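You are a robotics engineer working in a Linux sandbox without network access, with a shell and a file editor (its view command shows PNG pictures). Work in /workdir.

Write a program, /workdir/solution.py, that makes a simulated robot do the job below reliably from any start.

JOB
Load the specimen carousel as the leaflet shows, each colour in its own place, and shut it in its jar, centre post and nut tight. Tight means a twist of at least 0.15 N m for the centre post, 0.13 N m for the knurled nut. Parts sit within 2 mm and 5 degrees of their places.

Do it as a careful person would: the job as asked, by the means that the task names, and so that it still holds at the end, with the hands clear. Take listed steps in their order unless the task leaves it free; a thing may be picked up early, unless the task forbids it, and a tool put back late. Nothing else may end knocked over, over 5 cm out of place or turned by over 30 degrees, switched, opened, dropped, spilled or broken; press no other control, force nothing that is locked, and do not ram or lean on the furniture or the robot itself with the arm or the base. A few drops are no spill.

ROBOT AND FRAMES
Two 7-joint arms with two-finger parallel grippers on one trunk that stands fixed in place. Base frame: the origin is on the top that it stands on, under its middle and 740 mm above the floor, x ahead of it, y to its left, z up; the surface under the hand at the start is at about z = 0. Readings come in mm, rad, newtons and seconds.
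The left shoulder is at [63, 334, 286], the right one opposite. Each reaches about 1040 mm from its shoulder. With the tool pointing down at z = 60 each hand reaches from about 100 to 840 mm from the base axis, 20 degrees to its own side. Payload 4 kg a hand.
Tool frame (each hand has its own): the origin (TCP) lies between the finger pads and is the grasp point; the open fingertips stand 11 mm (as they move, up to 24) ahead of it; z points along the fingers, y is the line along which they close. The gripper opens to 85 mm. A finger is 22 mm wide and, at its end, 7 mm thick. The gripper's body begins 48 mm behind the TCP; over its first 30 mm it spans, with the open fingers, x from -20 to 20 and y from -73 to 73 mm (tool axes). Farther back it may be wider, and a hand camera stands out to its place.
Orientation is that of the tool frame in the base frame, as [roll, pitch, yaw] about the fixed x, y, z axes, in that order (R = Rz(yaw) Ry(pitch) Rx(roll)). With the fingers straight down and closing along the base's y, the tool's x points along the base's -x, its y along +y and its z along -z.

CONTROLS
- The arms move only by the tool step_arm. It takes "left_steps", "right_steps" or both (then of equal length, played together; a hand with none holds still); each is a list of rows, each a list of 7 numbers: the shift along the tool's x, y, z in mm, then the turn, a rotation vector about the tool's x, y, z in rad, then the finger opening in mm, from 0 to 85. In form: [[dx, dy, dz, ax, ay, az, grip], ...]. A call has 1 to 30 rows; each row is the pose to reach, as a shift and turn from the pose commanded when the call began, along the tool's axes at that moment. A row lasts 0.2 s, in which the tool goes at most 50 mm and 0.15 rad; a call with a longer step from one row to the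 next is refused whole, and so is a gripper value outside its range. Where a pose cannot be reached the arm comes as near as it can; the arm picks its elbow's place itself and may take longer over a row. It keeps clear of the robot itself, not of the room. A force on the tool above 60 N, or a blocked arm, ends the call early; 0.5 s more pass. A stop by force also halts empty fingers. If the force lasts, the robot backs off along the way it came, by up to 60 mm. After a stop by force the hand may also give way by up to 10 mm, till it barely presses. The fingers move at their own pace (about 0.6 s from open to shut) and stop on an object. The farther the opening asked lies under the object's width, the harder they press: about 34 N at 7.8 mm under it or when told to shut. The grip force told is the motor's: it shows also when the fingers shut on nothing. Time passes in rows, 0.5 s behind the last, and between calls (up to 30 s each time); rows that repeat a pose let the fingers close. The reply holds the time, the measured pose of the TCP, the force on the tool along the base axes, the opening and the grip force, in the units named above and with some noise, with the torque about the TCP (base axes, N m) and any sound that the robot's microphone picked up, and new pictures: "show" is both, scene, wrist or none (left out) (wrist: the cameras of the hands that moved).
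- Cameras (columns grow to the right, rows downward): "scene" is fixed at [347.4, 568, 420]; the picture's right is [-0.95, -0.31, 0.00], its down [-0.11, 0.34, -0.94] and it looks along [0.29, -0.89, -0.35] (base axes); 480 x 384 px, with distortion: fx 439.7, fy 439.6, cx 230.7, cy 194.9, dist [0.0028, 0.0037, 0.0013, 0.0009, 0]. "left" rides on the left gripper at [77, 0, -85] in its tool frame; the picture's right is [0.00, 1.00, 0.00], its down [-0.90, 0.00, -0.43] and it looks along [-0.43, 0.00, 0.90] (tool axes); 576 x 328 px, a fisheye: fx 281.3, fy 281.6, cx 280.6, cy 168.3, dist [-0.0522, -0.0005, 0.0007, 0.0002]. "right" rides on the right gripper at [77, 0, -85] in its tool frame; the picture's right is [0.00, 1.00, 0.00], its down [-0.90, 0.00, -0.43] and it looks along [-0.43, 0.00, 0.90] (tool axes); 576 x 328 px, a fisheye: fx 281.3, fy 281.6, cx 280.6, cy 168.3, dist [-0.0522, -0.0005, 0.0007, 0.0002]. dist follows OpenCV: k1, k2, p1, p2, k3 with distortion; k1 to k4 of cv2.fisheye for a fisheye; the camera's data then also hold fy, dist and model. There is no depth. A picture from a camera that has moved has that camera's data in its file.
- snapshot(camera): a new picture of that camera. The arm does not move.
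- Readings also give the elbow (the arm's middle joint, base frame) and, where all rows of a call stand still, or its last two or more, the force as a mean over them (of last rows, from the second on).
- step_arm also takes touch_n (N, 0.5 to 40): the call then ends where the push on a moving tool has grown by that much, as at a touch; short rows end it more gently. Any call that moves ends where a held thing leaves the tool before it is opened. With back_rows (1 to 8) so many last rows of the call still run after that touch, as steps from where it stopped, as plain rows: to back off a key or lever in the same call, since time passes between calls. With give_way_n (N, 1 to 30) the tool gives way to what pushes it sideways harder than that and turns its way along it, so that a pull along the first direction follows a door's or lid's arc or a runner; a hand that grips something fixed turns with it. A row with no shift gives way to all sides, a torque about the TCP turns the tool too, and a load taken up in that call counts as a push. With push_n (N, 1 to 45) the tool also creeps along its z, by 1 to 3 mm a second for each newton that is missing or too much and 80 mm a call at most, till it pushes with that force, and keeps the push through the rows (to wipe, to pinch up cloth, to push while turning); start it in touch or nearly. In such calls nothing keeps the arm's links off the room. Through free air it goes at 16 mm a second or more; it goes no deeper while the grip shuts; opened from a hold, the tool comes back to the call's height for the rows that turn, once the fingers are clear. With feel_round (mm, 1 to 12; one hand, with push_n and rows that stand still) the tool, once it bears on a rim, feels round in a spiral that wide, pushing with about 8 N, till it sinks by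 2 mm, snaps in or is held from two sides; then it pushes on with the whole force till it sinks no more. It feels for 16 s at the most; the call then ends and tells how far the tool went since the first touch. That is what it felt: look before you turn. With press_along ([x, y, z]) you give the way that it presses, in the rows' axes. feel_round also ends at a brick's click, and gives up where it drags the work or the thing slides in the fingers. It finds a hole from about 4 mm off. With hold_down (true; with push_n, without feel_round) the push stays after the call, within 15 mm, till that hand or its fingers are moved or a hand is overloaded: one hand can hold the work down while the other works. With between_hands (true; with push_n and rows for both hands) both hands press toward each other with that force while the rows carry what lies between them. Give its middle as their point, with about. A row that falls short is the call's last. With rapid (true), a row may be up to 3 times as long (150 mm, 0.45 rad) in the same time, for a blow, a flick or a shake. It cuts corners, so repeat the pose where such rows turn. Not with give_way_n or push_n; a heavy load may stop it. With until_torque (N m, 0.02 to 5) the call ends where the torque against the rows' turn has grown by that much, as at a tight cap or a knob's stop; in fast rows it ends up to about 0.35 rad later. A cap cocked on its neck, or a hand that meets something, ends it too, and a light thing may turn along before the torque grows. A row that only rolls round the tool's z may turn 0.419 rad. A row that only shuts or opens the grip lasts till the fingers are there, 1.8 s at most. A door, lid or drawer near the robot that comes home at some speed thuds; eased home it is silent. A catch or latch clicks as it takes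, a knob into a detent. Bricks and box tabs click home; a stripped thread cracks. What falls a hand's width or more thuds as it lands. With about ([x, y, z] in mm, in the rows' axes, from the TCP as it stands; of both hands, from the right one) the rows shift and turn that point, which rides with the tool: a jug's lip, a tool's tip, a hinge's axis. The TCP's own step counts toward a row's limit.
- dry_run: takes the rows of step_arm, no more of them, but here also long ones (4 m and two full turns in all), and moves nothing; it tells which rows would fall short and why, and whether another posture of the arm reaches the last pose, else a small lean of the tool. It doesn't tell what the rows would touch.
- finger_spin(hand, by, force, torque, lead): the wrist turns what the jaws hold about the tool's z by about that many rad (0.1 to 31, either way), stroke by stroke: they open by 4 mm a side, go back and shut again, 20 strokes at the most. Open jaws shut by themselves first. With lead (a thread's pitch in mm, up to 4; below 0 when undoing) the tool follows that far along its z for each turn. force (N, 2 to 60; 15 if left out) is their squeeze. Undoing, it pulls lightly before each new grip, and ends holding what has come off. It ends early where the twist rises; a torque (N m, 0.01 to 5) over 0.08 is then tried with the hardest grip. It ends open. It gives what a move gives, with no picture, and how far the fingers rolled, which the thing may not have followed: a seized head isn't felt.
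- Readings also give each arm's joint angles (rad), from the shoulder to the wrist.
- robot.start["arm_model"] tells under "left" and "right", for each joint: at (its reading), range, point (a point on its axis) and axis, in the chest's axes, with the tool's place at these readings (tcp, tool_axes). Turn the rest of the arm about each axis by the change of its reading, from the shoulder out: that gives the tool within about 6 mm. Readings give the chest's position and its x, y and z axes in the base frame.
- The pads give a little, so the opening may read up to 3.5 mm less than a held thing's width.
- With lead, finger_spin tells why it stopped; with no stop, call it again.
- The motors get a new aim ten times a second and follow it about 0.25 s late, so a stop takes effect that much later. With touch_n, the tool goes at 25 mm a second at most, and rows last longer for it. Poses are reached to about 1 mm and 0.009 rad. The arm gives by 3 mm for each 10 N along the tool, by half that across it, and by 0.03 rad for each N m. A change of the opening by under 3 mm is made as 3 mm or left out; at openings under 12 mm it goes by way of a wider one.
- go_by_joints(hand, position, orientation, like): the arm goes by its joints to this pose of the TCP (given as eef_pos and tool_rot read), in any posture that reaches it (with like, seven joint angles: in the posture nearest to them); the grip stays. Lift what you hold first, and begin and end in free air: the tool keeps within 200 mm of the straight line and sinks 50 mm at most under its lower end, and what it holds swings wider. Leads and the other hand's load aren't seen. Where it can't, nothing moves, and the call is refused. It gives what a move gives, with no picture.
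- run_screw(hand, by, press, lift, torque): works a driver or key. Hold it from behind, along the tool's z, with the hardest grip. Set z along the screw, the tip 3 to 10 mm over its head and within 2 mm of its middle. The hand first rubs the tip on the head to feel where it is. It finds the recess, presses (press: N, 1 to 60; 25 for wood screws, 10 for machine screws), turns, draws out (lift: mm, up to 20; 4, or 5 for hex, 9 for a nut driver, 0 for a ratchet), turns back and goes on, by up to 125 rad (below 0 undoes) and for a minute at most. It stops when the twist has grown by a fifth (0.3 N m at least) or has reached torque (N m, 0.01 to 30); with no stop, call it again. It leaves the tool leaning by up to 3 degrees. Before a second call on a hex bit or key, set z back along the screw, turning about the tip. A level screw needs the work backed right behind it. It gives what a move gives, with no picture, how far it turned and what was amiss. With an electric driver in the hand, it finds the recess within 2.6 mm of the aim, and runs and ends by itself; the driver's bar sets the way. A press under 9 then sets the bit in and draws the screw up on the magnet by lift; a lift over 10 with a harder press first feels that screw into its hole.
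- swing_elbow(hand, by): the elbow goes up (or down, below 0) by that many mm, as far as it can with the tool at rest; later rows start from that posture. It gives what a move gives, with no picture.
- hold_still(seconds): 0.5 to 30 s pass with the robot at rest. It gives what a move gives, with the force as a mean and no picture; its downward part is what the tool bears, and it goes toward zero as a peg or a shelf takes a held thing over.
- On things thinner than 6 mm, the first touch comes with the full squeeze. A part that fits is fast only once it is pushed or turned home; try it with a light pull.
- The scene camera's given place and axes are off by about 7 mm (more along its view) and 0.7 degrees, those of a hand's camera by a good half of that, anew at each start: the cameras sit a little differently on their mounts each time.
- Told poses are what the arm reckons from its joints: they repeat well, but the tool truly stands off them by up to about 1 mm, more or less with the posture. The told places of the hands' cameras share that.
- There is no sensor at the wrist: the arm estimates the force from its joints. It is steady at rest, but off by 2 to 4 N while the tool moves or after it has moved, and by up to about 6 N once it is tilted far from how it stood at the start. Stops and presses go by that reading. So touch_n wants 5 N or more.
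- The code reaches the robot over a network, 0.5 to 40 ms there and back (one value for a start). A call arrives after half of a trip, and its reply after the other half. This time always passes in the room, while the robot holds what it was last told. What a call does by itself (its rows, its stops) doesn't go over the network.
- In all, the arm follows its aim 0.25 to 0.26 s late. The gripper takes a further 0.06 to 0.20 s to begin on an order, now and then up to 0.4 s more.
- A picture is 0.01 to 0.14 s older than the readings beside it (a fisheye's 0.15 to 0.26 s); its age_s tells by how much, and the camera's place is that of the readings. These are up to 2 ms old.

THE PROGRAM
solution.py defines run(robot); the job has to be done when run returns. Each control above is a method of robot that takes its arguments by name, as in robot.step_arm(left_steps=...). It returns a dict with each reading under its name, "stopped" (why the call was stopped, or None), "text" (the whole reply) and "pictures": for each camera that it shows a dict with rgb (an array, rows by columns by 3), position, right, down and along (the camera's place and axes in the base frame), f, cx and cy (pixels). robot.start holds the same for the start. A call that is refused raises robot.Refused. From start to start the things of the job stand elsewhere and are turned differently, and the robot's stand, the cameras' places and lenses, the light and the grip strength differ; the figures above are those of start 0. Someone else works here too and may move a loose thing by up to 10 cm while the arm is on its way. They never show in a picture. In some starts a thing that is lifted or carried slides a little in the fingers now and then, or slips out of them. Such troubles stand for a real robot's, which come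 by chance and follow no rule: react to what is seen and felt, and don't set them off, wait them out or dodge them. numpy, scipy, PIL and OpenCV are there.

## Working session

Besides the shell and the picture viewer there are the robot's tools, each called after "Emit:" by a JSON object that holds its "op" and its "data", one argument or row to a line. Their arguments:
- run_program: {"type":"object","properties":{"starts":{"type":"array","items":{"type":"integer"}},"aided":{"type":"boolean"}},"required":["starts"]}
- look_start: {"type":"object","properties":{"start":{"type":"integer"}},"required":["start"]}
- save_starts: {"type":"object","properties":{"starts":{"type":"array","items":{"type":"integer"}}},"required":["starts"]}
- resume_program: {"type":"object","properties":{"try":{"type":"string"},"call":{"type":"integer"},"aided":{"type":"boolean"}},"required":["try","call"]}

Start 0 reads:
time: 0.0
left_eef_pos: [375.6, 16.1, 267.4]
left_tool_rot: [3.141, 0.0, -3.14]
left_contact_force: [0.0, 0.0, 0.0]
left_ft_torque: [0.0, 0.0, 0.0]
left_width: 85.1
left_grasp_force: 0.0
left_joint angles: [0.698, 0.367, -0.115, 1.539, 0.044, 1.239, 2.32]
left_elbow: [178.2, 238.0, 679.2]
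right_eef_pos: [487.4, -425.4, 323.8]
right_tool_rot: [-3.138, 0.002, -3.142]
right_contact_force: [0.0, 0.0, 0.0]
right_ft_torque: [0.0, 0.0, 0.0]
right_width: 85.1
right_grasp_force: 0.1
right_joint angles: [0.492, 0.44, 1.107, 1.461, -0.391, 1.477, -2.532]
right_elbow: [227.2, -251.2, 664.0]
chest position: [-0.1, 0.1, 285.7]
chest axes: [[1.0, 0.0004, 0.0], [-0.0004, 1.0, 0.0], [0.0, 0.0, 1.0]]
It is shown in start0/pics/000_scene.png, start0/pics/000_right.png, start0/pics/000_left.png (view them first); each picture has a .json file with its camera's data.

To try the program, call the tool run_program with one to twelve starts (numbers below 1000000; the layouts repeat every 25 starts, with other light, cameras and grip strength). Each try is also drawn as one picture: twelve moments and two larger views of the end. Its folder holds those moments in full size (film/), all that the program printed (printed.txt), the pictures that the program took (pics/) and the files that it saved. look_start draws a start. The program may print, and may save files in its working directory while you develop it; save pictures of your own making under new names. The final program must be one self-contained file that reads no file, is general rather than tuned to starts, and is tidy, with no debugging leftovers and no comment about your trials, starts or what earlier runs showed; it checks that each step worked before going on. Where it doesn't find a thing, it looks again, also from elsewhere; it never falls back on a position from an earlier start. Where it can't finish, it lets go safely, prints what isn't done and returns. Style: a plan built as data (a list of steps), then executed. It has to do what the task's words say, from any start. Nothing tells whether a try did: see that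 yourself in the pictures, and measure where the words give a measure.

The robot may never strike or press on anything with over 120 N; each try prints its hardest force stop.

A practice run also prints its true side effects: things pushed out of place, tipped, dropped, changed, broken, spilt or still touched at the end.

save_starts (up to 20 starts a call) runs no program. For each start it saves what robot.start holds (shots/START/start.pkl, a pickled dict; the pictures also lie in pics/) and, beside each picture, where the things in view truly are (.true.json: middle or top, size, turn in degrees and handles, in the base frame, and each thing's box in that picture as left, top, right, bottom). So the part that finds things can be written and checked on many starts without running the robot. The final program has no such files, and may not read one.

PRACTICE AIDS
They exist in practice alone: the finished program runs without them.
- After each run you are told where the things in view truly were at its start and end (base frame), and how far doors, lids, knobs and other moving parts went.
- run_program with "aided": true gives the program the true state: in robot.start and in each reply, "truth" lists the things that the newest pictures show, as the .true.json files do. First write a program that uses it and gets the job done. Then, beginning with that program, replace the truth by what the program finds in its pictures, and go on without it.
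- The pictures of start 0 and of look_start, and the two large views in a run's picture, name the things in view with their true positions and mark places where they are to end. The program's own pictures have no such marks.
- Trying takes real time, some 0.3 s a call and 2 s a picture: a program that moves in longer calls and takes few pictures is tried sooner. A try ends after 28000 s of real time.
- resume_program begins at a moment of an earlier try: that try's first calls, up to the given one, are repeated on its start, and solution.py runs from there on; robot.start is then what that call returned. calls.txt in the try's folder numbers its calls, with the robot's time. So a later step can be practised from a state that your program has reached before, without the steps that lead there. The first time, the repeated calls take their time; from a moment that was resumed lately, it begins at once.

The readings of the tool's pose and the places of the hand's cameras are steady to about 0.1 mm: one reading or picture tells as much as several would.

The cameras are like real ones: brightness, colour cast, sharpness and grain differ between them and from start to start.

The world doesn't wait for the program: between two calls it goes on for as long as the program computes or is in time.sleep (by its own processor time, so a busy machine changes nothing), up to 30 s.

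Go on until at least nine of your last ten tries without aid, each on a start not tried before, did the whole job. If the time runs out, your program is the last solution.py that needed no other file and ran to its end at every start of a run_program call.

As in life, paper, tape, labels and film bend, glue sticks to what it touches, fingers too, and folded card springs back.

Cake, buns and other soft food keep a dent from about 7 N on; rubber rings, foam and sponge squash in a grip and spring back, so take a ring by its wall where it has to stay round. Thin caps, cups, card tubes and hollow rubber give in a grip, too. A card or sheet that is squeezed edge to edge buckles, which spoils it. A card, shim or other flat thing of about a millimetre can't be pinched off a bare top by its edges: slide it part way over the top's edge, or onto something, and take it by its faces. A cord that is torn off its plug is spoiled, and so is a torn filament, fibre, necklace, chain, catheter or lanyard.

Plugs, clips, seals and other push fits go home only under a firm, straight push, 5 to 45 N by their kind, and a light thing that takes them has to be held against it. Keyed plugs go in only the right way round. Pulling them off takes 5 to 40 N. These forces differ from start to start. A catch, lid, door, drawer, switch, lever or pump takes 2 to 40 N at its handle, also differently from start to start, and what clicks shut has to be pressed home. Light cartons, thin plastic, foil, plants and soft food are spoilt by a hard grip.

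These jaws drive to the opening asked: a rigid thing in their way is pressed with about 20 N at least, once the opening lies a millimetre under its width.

```bash
cd /workdir; ls -laR . | head -50; cat start0/pics/*.json; nproc; free -g; python3 -c "import cv2,scipy,numpy;print(cv2.__version__,scipy.__version__,numpy.__version__)"
```

```text
.:
total 16
drwxr-xr-x  4 agent agent 4096 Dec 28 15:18 .
drwxr-xr-x 22 root  root  4096 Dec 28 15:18 ..
drwxr-xr-x  2 agent agent 4096 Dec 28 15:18 pics
drwxr-xr-x  3 agent agent 4096 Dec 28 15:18 start0

./pics:
total 8
drwxr-xr-x 2 agent agent 4096 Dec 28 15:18 .
drwxr-xr-x 4 agent agent 4096 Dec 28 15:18 ..

./start0:
total 12
drwxr-xr-x 3 agent agent 4096 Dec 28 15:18 .
drwxr-xr-x 4 agent agent 4096 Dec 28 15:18 ..
drwxr-xr-x 2 agent agent 4096 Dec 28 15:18 pics

./start0/pics:
total 956
drwxr-xr-x 2 agent agent   4096 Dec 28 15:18 .
drwxr-xr-x 3 agent agent   4096 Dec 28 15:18 ..
-rw-r--r-- 1 agent agent    268 Jan  1  1970 000_left.json
-rw-r--r-- 1 agent agent 292122 Jan  1  1970 000_left.png
-rw-r--r-- 1 agent agent    271 Jan  1  1970 000_right.json
-rw-r--r-- 1 agent agent 345968 Jan  1  1970 000_right.png
-rw-r--r-- 1 agent agent    273 Jan  1  1970 000_scene.json
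-rw-r--r-- 1 agent agent 312908 Jan  1  1970 000_scene.png
{"position": [298.2, 15.4, 351.8], "right": [0.0002, 1.0, 0.0015], "down": [0.9029, -0.0009, 0.4297], "along": [0.4297, 0.0013, -0.9029], "f": 281.3, "cx": 280.6, "cy": 168.3, "fy": 281.6, "dist": [-0.0522, -0.0005, 0.0007, 0.0002], "model": "fisheye", "age_s": 0.214}{"position": [410.1, -424.3, 408.3], "right": [0.0012, 1.0, -0.002], "down": [0.9018, -0.0002, 0.4322], "along": [0.4321, -0.0024, -0.9018], "f": 281.3, "cx": 280.6, "cy": 168.3, "fy": 281.6, "dist": [-0.0522, -0.0005, 0.0007, 0.0002], "model": "fisheye", "age_s": 0.213}{"position": [347.4, 568.0, 420.0], "right": [-0.9496, -0.3133, 0.0], "down": [-0.1107, 0.3356, -0.9355], "along": [0.2931, -0.8884, -0.3534], "f": 439.7, "cx": 230.7, "cy": 194.9, "fy": 439.6, "dist": [0.0028, 0.0037, 0.0013, 0.0009, 0], "model": "radial", "age_s": 0.026}2
               total        used        free      shared  buff/cache   available
Mem:               3           0           3           0           0           3
Swap:              0           0           0
4.12.0 1.16.1 2.3.5
```

View /workdir/start0/pics/000_scene.png

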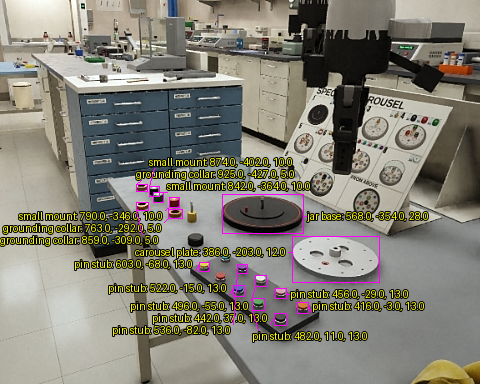

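View /workdir/start0/pics/000_right.png

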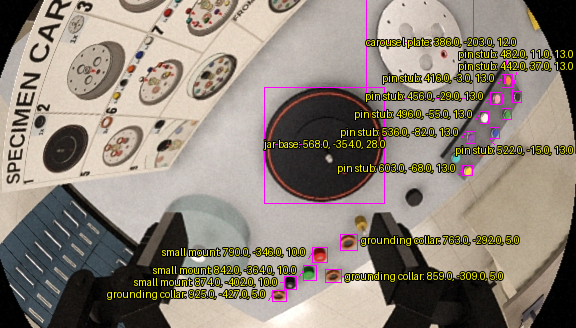

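View /workdir/start0/pics/000_left.png

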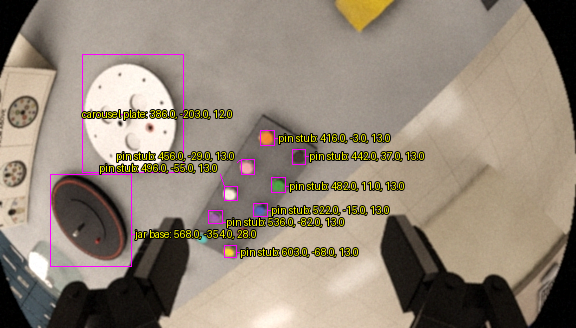

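Emit:
{"op": "save_starts", "data": {
  "starts": [0,1,2,3,4,5,6,7,8,9,10,11]
}}

```text
shots/0: start.pkl, pics/000_scene.true.json, pics/000_right.true.json, pics/000_left.true.json
shots/1: start.pkl, pics/000_scene.true.json, pics/000_right.true.json, pics/000_left.true.json
shots/2: start.pkl, pics/000_scene.true.json, pics/000_right.true.json, pics/000_left.true.json
shots/3: start.pkl, pics/000_scene.true.json, pics/000_right.true.json, pics/000_left.true.json
shots/4: start.pkl, pics/000_scene.true.json, pics/000_right.true.json, pics/000_left.true.json
shots/5: start.pkl, pics/000_scene.true.json, pics/000_right.true.json, pics/000_left.true.json
shots/6: start.pkl, pics/000_scene.true.json, pics/000_right.true.json, pics/000_left.true.json
shots/7: start.pkl, pics/000_scene.true.json, pics/000_right.true.json, pics/000_left.true.json
shots/8: start.pkl, pics/000_scene.true.json, pics/000_right.true.json, pics/000_left.true.json
shots/9: start.pkl, pics/000_scene.true.json, pics/000_right.true.json, pics/000_left.true.json
shots/10: start.pkl, pics/000_scene.true.json, pics/000_right.true.json, pics/000_left.true.json
shots/11: start.pkl, pics/000_scene.true.json, pics/000_right.true.json, pics/000_left.true.json
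```

Emit:
{"op": "look_start", "data": {
  "start": 1
}}

```text
time: 0.0
left_eef_pos: [543.7, -3.4, 310.1]
left_tool_rot: [-3.141, 0.0, -3.14]
left_contact_force: [0.0, 0.0, 0.0]
left_ft_torque: [0.0, 0.0, 0.0]
left_width: 85.2
left_grasp_force: 0.1
left_joint angles: [0.482, 0.73, -0.318, 0.812, 0.209, 1.625, 2.431]
left_elbow: [310.0, 205.9, 601.0]
right_eef_pos: [430.3, -332.4, 312.3]
right_tool_rot: [3.14, 0.004, 3.141]
right_contact_force: [0.0, 0.0, 0.0]
right_ft_torque: [0.0, 0.0, 0.0]
right_width: 85.2
right_grasp_force: 0.0
right_joint angles: [-0.962, 0.641, -1.623, 1.646, 0.641, 1.538, 2.445]
right_elbow: [190.9, -539.0, 627.0]
chest position: [0.2, 0.2, 285.9]
chest axes: [[1.0, 0.0004, 0.0], [-0.0004, 1.0, 0.0], [0.0, 0.0, 1.0]]
pictures: runs/002_start1/pics/000_scene.png, runs/002_start1/pics/000_right.png, runs/002_start1/pics/000_left.png
```

```bash
cd /workdir; ls -R shots/0 runs; for c in scene right left; do echo; echo $c; cat shots/0/pics/000_$c.true.json; done; python3 -c "
import pickle
s=pickle.load(open('shots/0/start.pkl','rb'))
for k,v in s.items():
    if k=='pictures':
        for c,p in v.items(): print(c,{a:(b if a!='rgb' else b.shape) for a,b in p.items()})
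    else: print(k,repr(v))
"
```

```text
runs:
002_start1

runs/002_start1:
pics

runs/002_start1/pics:
000_left.json
000_left.png
000_right.json
000_right.png
000_scene.json
000_scene.png

shots/0:
pics
start.pkl

shots/0/pics:
000_left.json
000_left.png
000_left.true.json
000_right.json
000_right.png
000_right.true.json
000_scene.json
000_scene.png
000_scene.true.json

scene
{"time_s": 0.0, "things": [{"name": "jar base", "centre": [568.0, -354.0, 28.0], "size": [190.0, 190.0, 55.0], "yaw": 134.0, "tilt": 0, "foot_top_z": [0.0, 55.0], "box": [222, 194, 303, 233]}, {"name": "carousel plate", "centre": [386.0, -203.0, 12.0], "size": [160.0, 160.0, 24.0], "yaw": 161.0, "tilt": 0, "foot_top_z": [0.0, 24.0], "box": [292, 236, 379, 282]}, {"name": "small mount", "centre": [842.0, -364.0, 10.0], "size": [25.0, 25.0, 19.0], "yaw": 117.0, "tilt": 0, "foot_top_z": [0.0, 19.0], "box": [153, 192, 163, 202]}, {"name": "grounding collar", "centre": [925.0, -427.0, 5.0], "size": [30.0, 30.0, 10.0], "yaw": 114.0, "tilt": 0, "foot_top_z": [0.0, 10.0], "box": [136, 184, 147, 191]}, {"name": "small mount", "centre": [790.0, -346.0, 10.0], "size": [25.0, 25.0, 19.0], "yaw": 113.0, "tilt": 0, "foot_top_z": [0.0, 19.0], "box": [169, 197, 179, 207]}, {"name": "grounding collar", "centre": [763.0, -292.0, 5.0], "size": [30.0, 30.0, 10.0], "yaw": 127.0, "tilt": 0, "foot_top_z": [0.0, 10.0], "box": [168, 209, 182, 218]}, {"name": "small mount", "centre": [874.0, -402.0, 10.0], "size": [25.0, 25.0, 19.0], "yaw": 117.0, "tilt": 0, "foot_top_z": [0.0, 19.0], "box": [149, 186, 159, 196]}, {"name": "grounding collar", "centre": [859.0, -309.0, 5.0], "size": [30.0, 30.0, 10.0], "yaw": 135.0, "tilt": 0, "foot_top_z": [0.0, 10.0], "box": [136, 202, 148, 210]}, {"name": "pin stub", "centre": [496.0, -55.0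, 13.0], "size": [18.0, 18.0, 18.0], "yaw": 147.0, "tilt": 0, "foot_top_z": [4.0, 22.0], "box": [255, 275, 266, 286]}, {"name": "pin stub", "centre": [522.0, -15.0, 13.0], "size": [18.0, 18.0, 18.0], "yaw": 147.0, "tilt": 0, "foot_top_z": [4.0, 22.0], "box": [233, 285, 244, 296]}, {"name": "pin stub", "centre": [416.0, -3.0, 13.0], "size": [18.0, 18.0, 18.0], "yaw": 147.0, "tilt": 0, "foot_top_z": [4.0, 22.0], "box": [297, 302, 308, 313]}, {"name": "pin stub", "centre": [442.0, 37.0, 13.0], "size": [18.0, 18.0, 18.0], "yaw": 147.0, "tilt": 0, "foot_top_z": [4.0, 22.0], "box": [274, 313, 286, 325]}, {"name": "pin stub", "centre": [603.0, -68.0, 13.0], "size": [18.0, 18.0, 18.0], "yaw": 147.0, "tilt": 0, "foot_top_z": [4.0, 22.0], "box": [199, 262, 209, 271]}, {"name": "pin stub", "centre": [536.0, -82.0, 13.0], "size": [18.0, 18.0, 18.0], "yaw": 147.0, "tilt": 0, "foot_top_z": [4.0, 22.0], "box": [237, 264, 247, 273]}, {"name": "pin stub", "centre": [482.0, 11.0, 13.0], "size": [18.0, 18.0, 18.0], "yaw": 147.0, "tilt": 0, "foot_top_z": [4.0, 22.0], "box": [252, 298, 264, 310]}, {"name": "pin stub", "centre": [456.0, -29.0, 13.0], "size": [18.0, 18.0, 18.0], "yaw": 147.0, "tilt": 0, "foot_top_z": [4.0, 22.0], "box": [275, 288, 286, 298]}]}
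right
{"time_s": 0.0, "things": [{"name": "jar base", "centre": [568.0, -354.0, 28.0], "size": [190.0, 190.0, 55.0], "yaw": 134.0, "tilt": 0, "foot_top_z": [0.0, 55.0], "box": [264, 87, 384, 203]}, {"name": "carousel plate", "centre": [386.0, -203.0, 12.0], "size": [160.0, 160.0, 24.0], "yaw": 161.0, "tilt": 0, "foot_top_z": [0.0, 24.0], "box": [366, -17, 473, 98]}, {"name": "small mount", "centre": [842.0, -364.0, 10.0], "size": [25.0, 25.0, 19.0], "yaw": 117.0, "tilt": 0, "foot_top_z": [0.0, 19.0], "box": [303, 265, 316, 280]}, {"name": "grounding collar", "centre": [925.0, -427.0, 5.0], "size": [30.0, 30.0, 10.0], "yaw": 114.0, "tilt": 0, "foot_top_z": [0.0, 10.0], "box": [272, 290, 286, 301]}, {"name": "small mount", "centre": [790.0, -346.0, 10.0], "size": [25.0, 25.0, 19.0], "yaw": 113.0, "tilt": 0, "foot_top_z": [0.0, 19.0], "box": [312, 247, 327, 262]}, {"name": "grounding collar", "centre": [763.0, -292.0, 5.0], "size": [30.0, 30.0, 10.0], "yaw": 127.0, "tilt": 0, "foot_top_z": [0.0, 10.0], "box": [340, 234, 357, 250]}, {"name": "small mount", "centre": [874.0, -402.0, 10.0], "size": [25.0, 25.0, 19.0], "yaw": 117.0, "tilt": 0, "foot_top_z": [0.0, 19.0], "box": [284, 276, 296, 289]}, {"name": "grounding collar", "centre": [859.0, -309.0, 5.0], "size": [30.0, 30.0, 10.0], "yaw": 135.0, "tilt": 0, "foot_top_z": [0.0, 10.0], "box": [325, 269, 341, 282]}, {"name": "pin stub", "centre": [496.0, -55.0, 13.0], "size": [18.0, 18.0, 18.0], "yaw": 147.0, "tilt": 0, "foot_top_z": [4.0, 22.0], "box": [479, 111, 488, 123]}, {"name": "pin stub", "centre": [522.0, -15.0, 13.0], "size": [18.0, 18.0, 18.0], "yaw": 147.0, "tilt": 0, "foot_top_z": [4.0, 22.0], "box": [489, 127, 499, 138]}, {"name": "pin stub", "centre": [416.0, -3.0, 13.0], "size": [18.0, 18.0, 18.0], "yaw": 147.0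, "tilt": 0, "foot_top_z": [4.0, 22.0], "box": [501, 74, 512, 87]}, {"name": "pin stub", "centre": [442.0, 37.0, 13.0], "size": [18.0, 18.0, 18.0], "yaw": 147.0, "tilt": 0, "foot_top_z": [4.0, 22.0], "box": [512, 91, 521, 102]}, {"name": "pin stub", "centre": [603.0, -68.0, 13.0], "size": [18.0, 18.0, 18.0], "yaw": 147.0, "tilt": 0, "foot_top_z": [4.0, 22.0], "box": [462, 165, 472, 175]}, {"name": "pin stub", "centre": [536.0, -82.0, 13.0], "size": [18.0, 18.0, 18.0], "yaw": 147.0, "tilt": 0, "foot_top_z": [4.0, 22.0], "box": [465, 131, 475, 143]}, {"name": "pin stub", "centre": [482.0, 11.0, 13.0], "size": [18.0, 18.0, 18.0], "yaw": 147.0, "tilt": 0, "foot_top_z": [4.0, 22.0], "box": [501, 108, 511, 119]}, {"name": "pin stub", "centre": [456.0, -29.0, 13.0], "size": [18.0, 18.0, 18.0], "yaw": 147.0, "tilt": 0, "foot_top_z": [4.0, 22.0], "box": [490, 92, 501, 104]}]}
left
{"time_s": 0.0, "things": [{"name": "jar base", "centre": [568.0, -354.0, 28.0], "size": [190.0, 190.0, 55.0], "yaw": 134.0, "tilt": 0, "foot_top_z": [0.0, 55.0], "box": [50, 174, 131, 266]}, {"name": "carousel plate", "centre": [386.0, -203.0, 12.0], "size": [160.0, 160.0, 24.0], "yaw": 161.0, "tilt": 0, "foot_top_z": [0.0, 24.0], "box": [82, 54, 183, 172]}, {"name": "small mount", "centre": [842.0, -364.0, 10.0], "size": [25.0, 25.0, 19.0], "yaw": 117.0, "tilt": 0, "foot_top_z": [0.0, 19.0]}, {"name": "grounding collar", "centre": [925.0, -427.0, 5.0], "size": [30.0, 30.0, 10.0], "yaw": 114.0, "tilt": 0, "foot_top_z": [0.0, 10.0]}, {"name": "small mount", "centre": [790.0, -346.0, 10.0], "size": [25.0, 25.0, 19.0], "yaw": 113.0, "tilt": 0, "foot_top_z": [0.0, 19.0]}, {"name": "grounding collar", "centre": [763.0, -292.0, 5.0], "size": [30.0, 30.0, 10.0], "yaw": 127.0, "tilt": 0, "foot_top_z": [0.0, 10.0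]}, {"name": "small mount", "centre": [874.0, -402.0, 10.0], "size": [25.0, 25.0, 19.0], "yaw": 117.0, "tilt": 0, "foot_top_z": [0.0, 19.0]}, {"name": "grounding collar", "centre": [859.0, -309.0, 5.0], "size": [30.0, 30.0, 10.0], "yaw": 135.0, "tilt": 0, "foot_top_z": [0.0, 10.0]}, {"name": "pin stub", "centre": [496.0, -55.0, 13.0], "size": [18.0, 18.0, 18.0], "yaw": 147.0, "tilt": 0, "foot_top_z": [4.0, 22.0], "box": [224, 186, 237, 200]}, {"name": "pin stub", "centre": [522.0, -15.0, 13.0], "size": [18.0, 18.0, 18.0], "yaw": 147.0, "tilt": 0, "foot_top_z": [4.0, 22.0], "box": [253, 203, 267, 216]}, {"name": "pin stub", "centre": [416.0, -3.0, 13.0], "size": [18.0, 18.0, 18.0], "yaw": 147.0, "tilt": 0, "foot_top_z": [4.0, 22.0], "box": [260, 130, 274, 145]}, {"name": "pin stub", "centre": [442.0, 37.0, 13.0], "size": [18.0, 18.0, 18.0], "yaw": 147.0, "tilt": 0, "foot_top_z": [4.0, 22.0], "box": [292, 149, 305, 164]}, {"name": "pin stub", "centre": [603.0, -68.0, 13.0], "size": [18.0, 18.0, 18.0], "yaw": 147.0, "tilt": 0, "foot_top_z": [4.0, 22.0], "box": [224, 245, 236, 257]}, {"name": "pin stub", "centre": [536.0, -82.0, 13.0], "size": [18.0, 18.0, 18.0], "yaw": 147.0, "tilt": 0, "foot_top_z": [4.0, 22.0], "box": [208, 210, 222, 223]}, {"name": "pin stub", "centre": [482.0, 11.0, 13.0], "size": [18.0, 18.0, 18.0], "yaw": 147.0, "tilt": 0, "foot_top_z": [4.0, 22.0], "box": [271, 177, 285, 192]}, {"name": "pin stub", "centre": [456.0, -29.0, 13.0], "size": [18.0, 18.0, 18.0], "yaw": 147.0, "tilt": 0, "foot_top_z": [4.0, 22.0], "box": [241, 159, 254, 174]}]}stopped None
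text 'time: 0.0\nleft_eef_pos: [375.6, 16.1, 267.4]\nleft_tool_rot: [3.141, 0.0, -3.14]\nleft_contact_force: [0.0, 0.0, 0.0]\nleft_ft_torque: [0.0, 0.0, 0.0]\nleft_width: 85.1\nleft_grasp_force: 0.0\nleft_joint angles: [0.698, 0.367, -0.115, 1.539, 0.044, 1.239, 2.32]\nleft_elbow: [178.2, 238.0, 679.2]\nright_eef_pos: [487.4, -425.4, 323.8]\nright_tool_rot: [-3.138, 0.002, -3.142]\nright_contact_force: [0.0, 0.0, 0.0]\nright_ft_torque: [0.0, 0.0, 0.0]\nright_width: 85.1\nright_grasp_force: 0.1\nright_joint angles: [0.492, 0.44, 1.107, 1.461, -0.391, 1.477, -2.532]\nright_elbow: [227.2, -251.2, 664.0]\nchest position: [-0.1, 0.1, 285.7]\nchest axes: [[1.0, 0.0004, 0.0], [-0.0004, 1.0, 0.0], [0.0, 0.0, 1.0]]'
time 0.0
left_eef_pos [375.6, 16.1, 267.4]
left_tool_rot [3.141, 0.0, -3.14]
left_contact_force [0.0, 0.0, 0.0]
left_ft_torque [0.0, 0.0, 0.0]
left_width 85.1
left_grasp_force 0.0
left_joint angles [0.698, 0.367, -0.115, 1.539, 0.044, 1.239, 2.32]
left_elbow [178.2, 238.0, 679.2]
right_eef_pos [487.4, -425.4, 323.8]
right_tool_rot [-3.138, 0.002, -3.142]
right_contact_force [0.0, 0.0, 0.0]
right_ft_torque [0.0, 0.0, 0.0]
right_width 85.1
right_grasp_force 0.1
right_joint angles [0.492, 0.44, 1.107, 1.461, -0.391, 1.477, -2.532]
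right_elbow [227.2, -251.2, 664.0]
chest position [-0.1, 0.1, 285.7]
chest axes [[1.0, 0.0004, 0.0], [-0.0004, 1.0, 0.0], [0.0, 0.0, 1.0]]
scene {'position': array([347.4, 568. , 420. ]), 'right': array([-0.9496, -0.3133,  0.    ]), 'down': array([-0.1107,  0.3356, -0.9355]), 'along': array([ 0.2931, -0.8884, -0.3534]), 'f': 439.7, 'cx': 230.7, 'cy': 194.9, 'fy': 439.6, 'dist': array([0.0028, 0.0037, 0.0013, 0.0009, 0.    ]), 'model': 'radial', 'age_s': 0.026, 'rgb': (384, 480, 3)}
right {'position': array([ 410.1, -424.3,  408.3]), 'right': array([ 0.0012,  1.    , -0.002 ]), 'down': array([ 9.018e-01, -2.000e-04,  4.322e-01]), 'along': array([ 0.4321, -0.0024, -0.9018]), 'f': 281.3, 'cx': 280.6, 'cy': 168.3, 'fy': 281.6, 'dist': array([-0.0522, -0.0005,  0.0007,  0.0002]), 'model': 'fisheye', 'age_s': 0.213, 'rgb': (328, 576, 3)}
left {'position': array([298.2,  15.4, 351.8]), 'right': array([2.0e-04, 1.0e+00, 1.5e-03]), 'down': array([ 9.029e-01, -9.000e-04,  4.297e-01]), 'along': array([ 0.4297,  0.0013, -0.9029]), 'f': 281.3, 'cx': 280.6, 'cy': 168.3, 'fy': 281.6, 'dist': array([-0.0522, -0.0005,  0.0007,  0.0002]), 'model': 'fisheye', 'age_s': 0.214, 'rgb': (328, 576, 3)}
arm_model {'left': {'at': [0.69848, 0.36582, -0.11606, 1.53938, 0.04398, 1.23953, 2.31972], 'range': [[-3.05433, 3.05433], [-2.19911, 2.19911], [-3.05433, 3.05433], [0.03491, 2.53073], [-3.05433, 3.05433], [-2.04204, 2.04204], [-3.05433, 3.05433]], 'point': [[60.0, 330.0, -128.3], [63.5, 334.1, 0.0], [125.2, 290.6, 196.5], [178.2, 237.8, 393.2], [307.9, 89.2, 325.6], [376.0, 15.8, 291.1], [375.8, 15.7, 123.6]], 'axis': [[0.0, 0.0, -1.0], [0.643, 0.7658, 0.0], [0.2739, -0.23, 0.9339], [0.7215, 0.6912, -0.0414], [0.6442, -0.692, -0.3258], [0.732, 0.6813, 0.0001], [-0.0003, 0.0005, -1.0]], 'slides':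 [False, False, False, False, False, False, False], 'tcp': [375.7, 15.8, -18.4], 'tool_axes': [[-1.0, -0.0007, 0.0004], [-0.0007, 1.0, 0.0005], [-0.0003, 0.0005, -1.0]]}, 'right': {'at': [0.49288, 0.4393, 1.10619, 1.46136, -0.3906, 1.4762, -2.53247], 'range': [[-3.05433, 3.05433], [-2.19911, 2.19911], [-3.05433, 3.05433], [0.03491, 2.53073], [-3.05433, 3.05433], [-2.04204, 2.04204], [-3.05433, 3.05433]], 'point': [[60.0, -330.0, -128.3], [62.5, -334.7, 0.0], [144.4, -298.0, 190.4], [226.4, -250.7, 378.4], [399.8, -364.6, 357.1], [486.4, -424.8, 347.5], [486.9, -425.2, 180.1]], 'axis': [[0.0, 0.0, 1.0], [-0.4732, 0.881, 0.0], [-0.3747, -0.2013, -0.905], [0.5008, 0.7776, -0.3803], [-0.8165, 0.5701, 0.0905], [0.5724, 0.82, -0.0012], [-0.0025, 0.0032, 1.0]], 'slides': [False, False, False, False, False, False, False], 'tcp': [487.3, -425.7, 38.0], 'tool_axes': [[-1.0, 0.0004, -0.0025], [0.0004, 1.0, -0.0032], [0.0025, -0.0032, -1.0]]}}
```

```bash
cd /workdir; mkdir -p v; cat > up.py <<'E'
import sys,cv2
# up.py in out scale [x0 y0 x1 y1]
im=cv2.imread(sys.argv[1]); s=float(sys.argv[3])
if len(sys.argv)>4:
    x0,y0,x1,y1=map(int,sys.argv[4:8]); im=im[y0:y1,x0:x1]
cv2.imwrite(sys.argv[2],cv2.resize(im,None,fx=s,fy=s,interpolation=cv2.INTER_CUBIC))
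E
python3 up.py shots/0/pics/000_scene.png v/a.png 3; python3 up.py shots/0/pics/000_right.png v/b.png 3; python3 up.py shots/0/pics/000_left.png v/c.png 3
```

```text
(no output)
```

View /workdir/v/a.png

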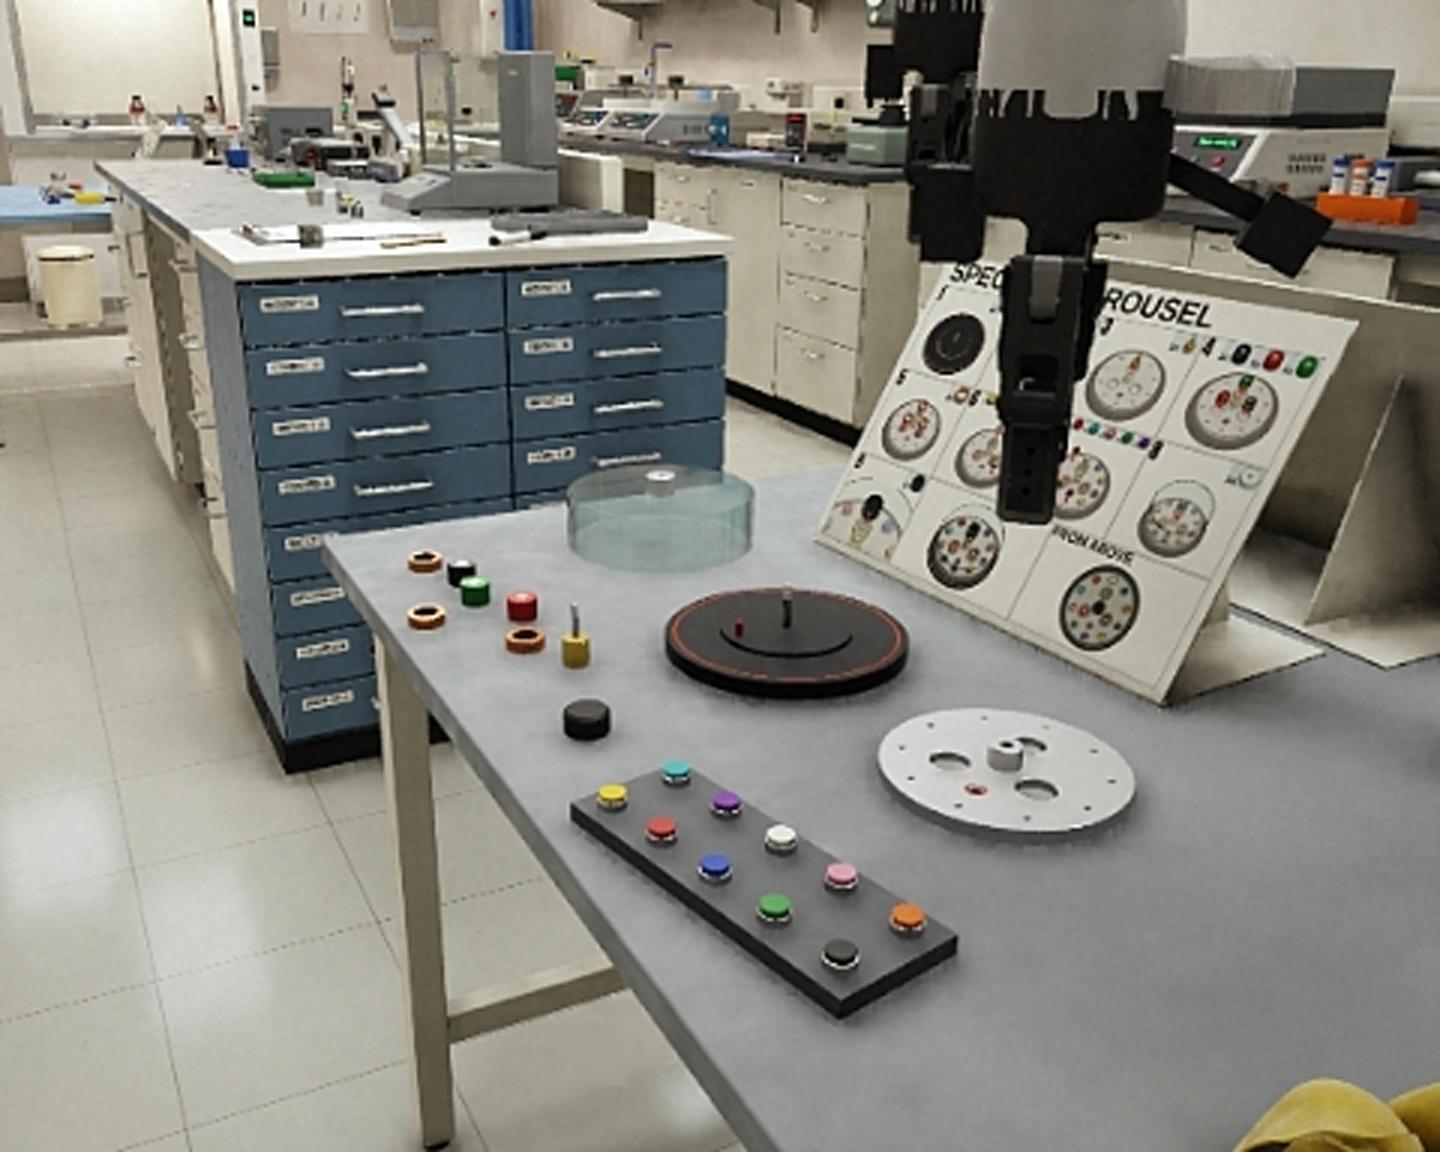

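View /workdir/v/b.png

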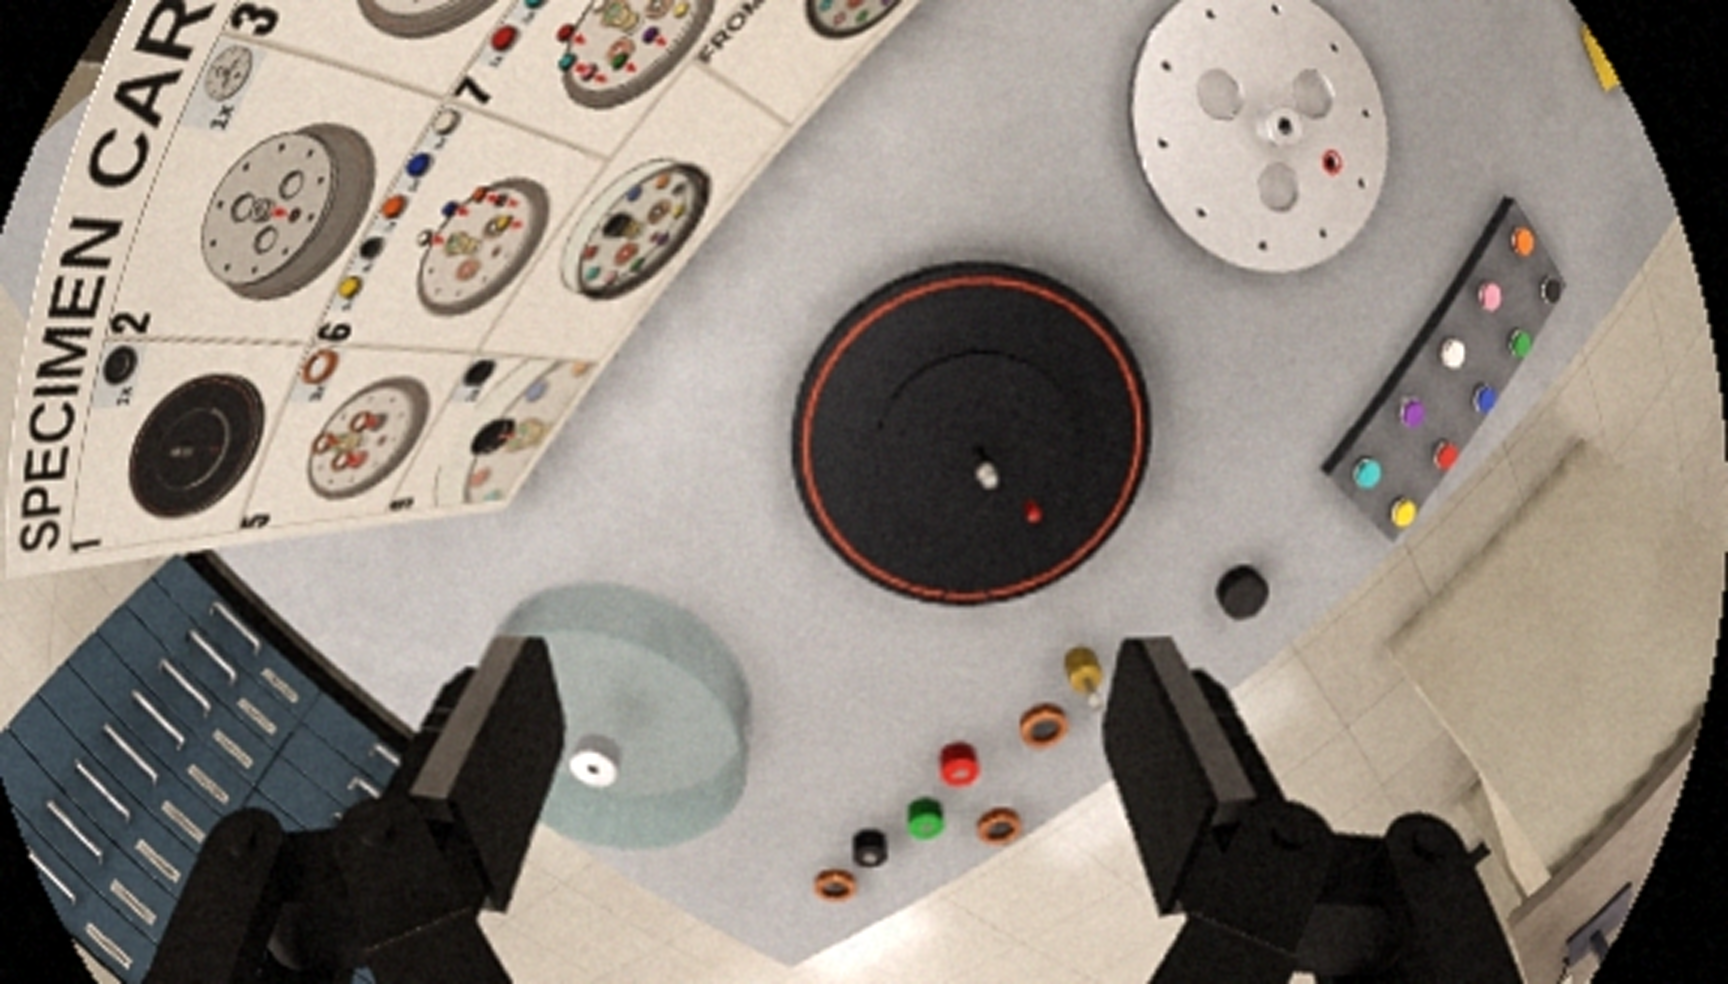

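View /workdir/v/c.png

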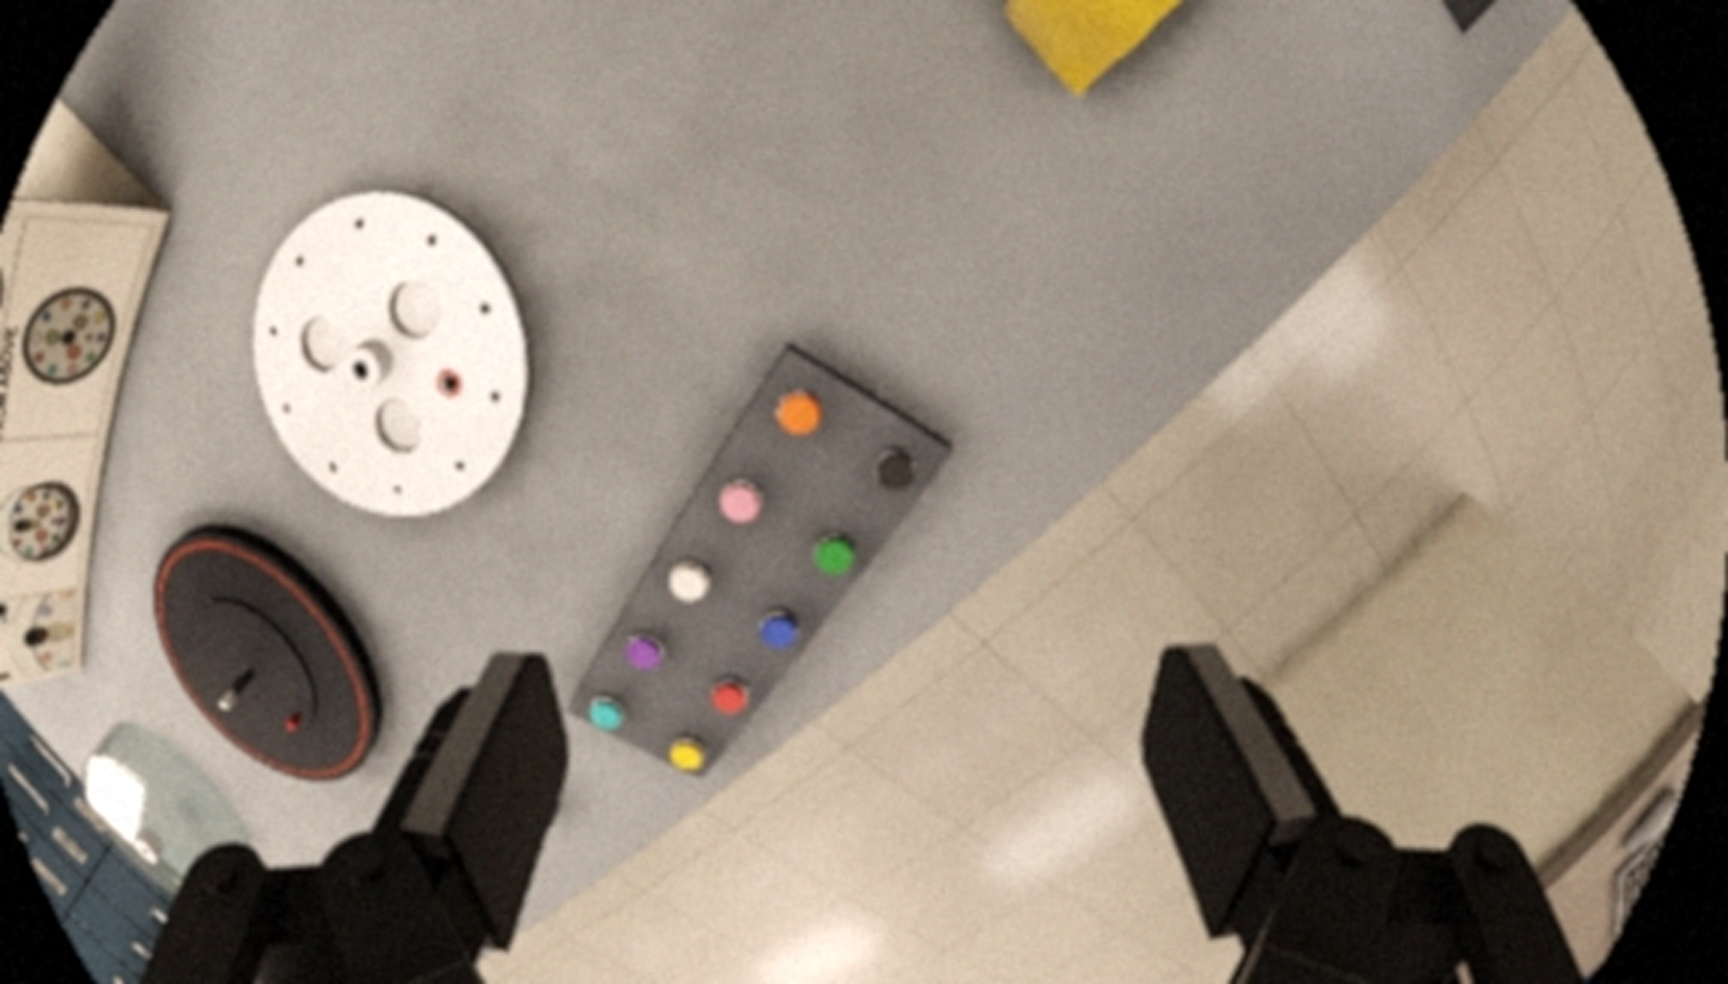

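Emit:
{"op": "save_starts", "data": {
  "starts": [12,13,14,15,16,17,18,19,20,21,22,23,24]
}}

```text
shots/12: start.pkl, pics/000_scene.true.json, pics/000_right.true.json, pics/000_left.true.json
shots/13: start.pkl, pics/000_scene.true.json, pics/000_right.true.json, pics/000_left.true.json
shots/14: start.pkl, pics/000_scene.true.json, pics/000_right.true.json, pics/000_left.true.json
shots/15: start.pkl, pics/000_scene.true.json, pics/000_right.true.json, pics/000_left.true.json
shots/16: start.pkl, pics/000_scene.true.json, pics/000_right.true.json, pics/000_left.true.json
shots/17: start.pkl, pics/000_scene.true.json, pics/000_right.true.json, pics/000_left.true.json
shots/18: start.pkl, pics/000_scene.true.json, pics/000_right.true.json, pics/000_left.true.json
shots/19: start.pkl, pics/000_scene.true.json, pics/000_right.true.json, pics/000_left.true.json
shots/20: start.pkl, pics/000_scene.true.json, pics/000_right.true.json, pics/000_left.true.json
shots/21: start.pkl, pics/000_scene.true.json, pics/000_right.true.json, pics/000_left.true.json
shots/22: start.pkl, pics/000_scene.true.json, pics/000_right.true.json, pics/000_left.true.json
shots/23: start.pkl, pics/000_scene.true.json, pics/000_right.true.json, pics/000_left.true.json
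shots/24: start.pkl, pics/000_scene.true.json, pics/000_right.true.json, pics/000_left.true.json
```

```bash
cd /workdir; cat > mont.py <<'E'
import sys,cv2,numpy as np
def mont(ims,cols,out=None,scale=1,labels=None):
    ims=[cv2.imread(i) if isinstance(i,str) else i for i in ims]
    if scale!=1: ims=[cv2.resize(i,None,fx=scale,fy=scale,interpolation=cv2.INTER_CUBIC if scale>1 else cv2.INTER_AREA) for i in ims]
    h=max(i.shape[0] for i in ims); w=max(i.shape[1] for i in ims)
    rows=(len(ims)+cols-1)//cols
    M=np.zeros((rows*h,cols*w,3),np.uint8)
    for k,i in enumerate(ims):
        if i.ndim==2: i=cv2.cvtColor(i,cv2.COLOR_GRAY2BGR)
        i=np.ascontiguousarray(i)
        if labels: cv2.putText(i,str(labels[k]),(4,16),0,0.55,(255,0,255),2)
        M[k//cols*h:k//cols*h+i.shape[0],k%cols*w:k%cols*w+i.shape[1]]=i
    if out: cv2.imwrite(out,M)
    return M
if __name__=='__main__':
    mont(sys.argv[4:],int(sys.argv[2]),sys.argv[1],float(sys.argv[3]),[s.split('/')[-1] for s in sys.argv[4:]])
E
python3 -c "
from mont import *
mont([f'shots/{i}/pics/000_scene.png' for i in range(12)],4,'v/a.png',labels=list(range(12)))
mont([f'shots/{i}/pics/000_scene.png' for i in range(12,25)],4,'v/b.png',labels=list(range(12,25)))
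"
```

```text
(no output)
```

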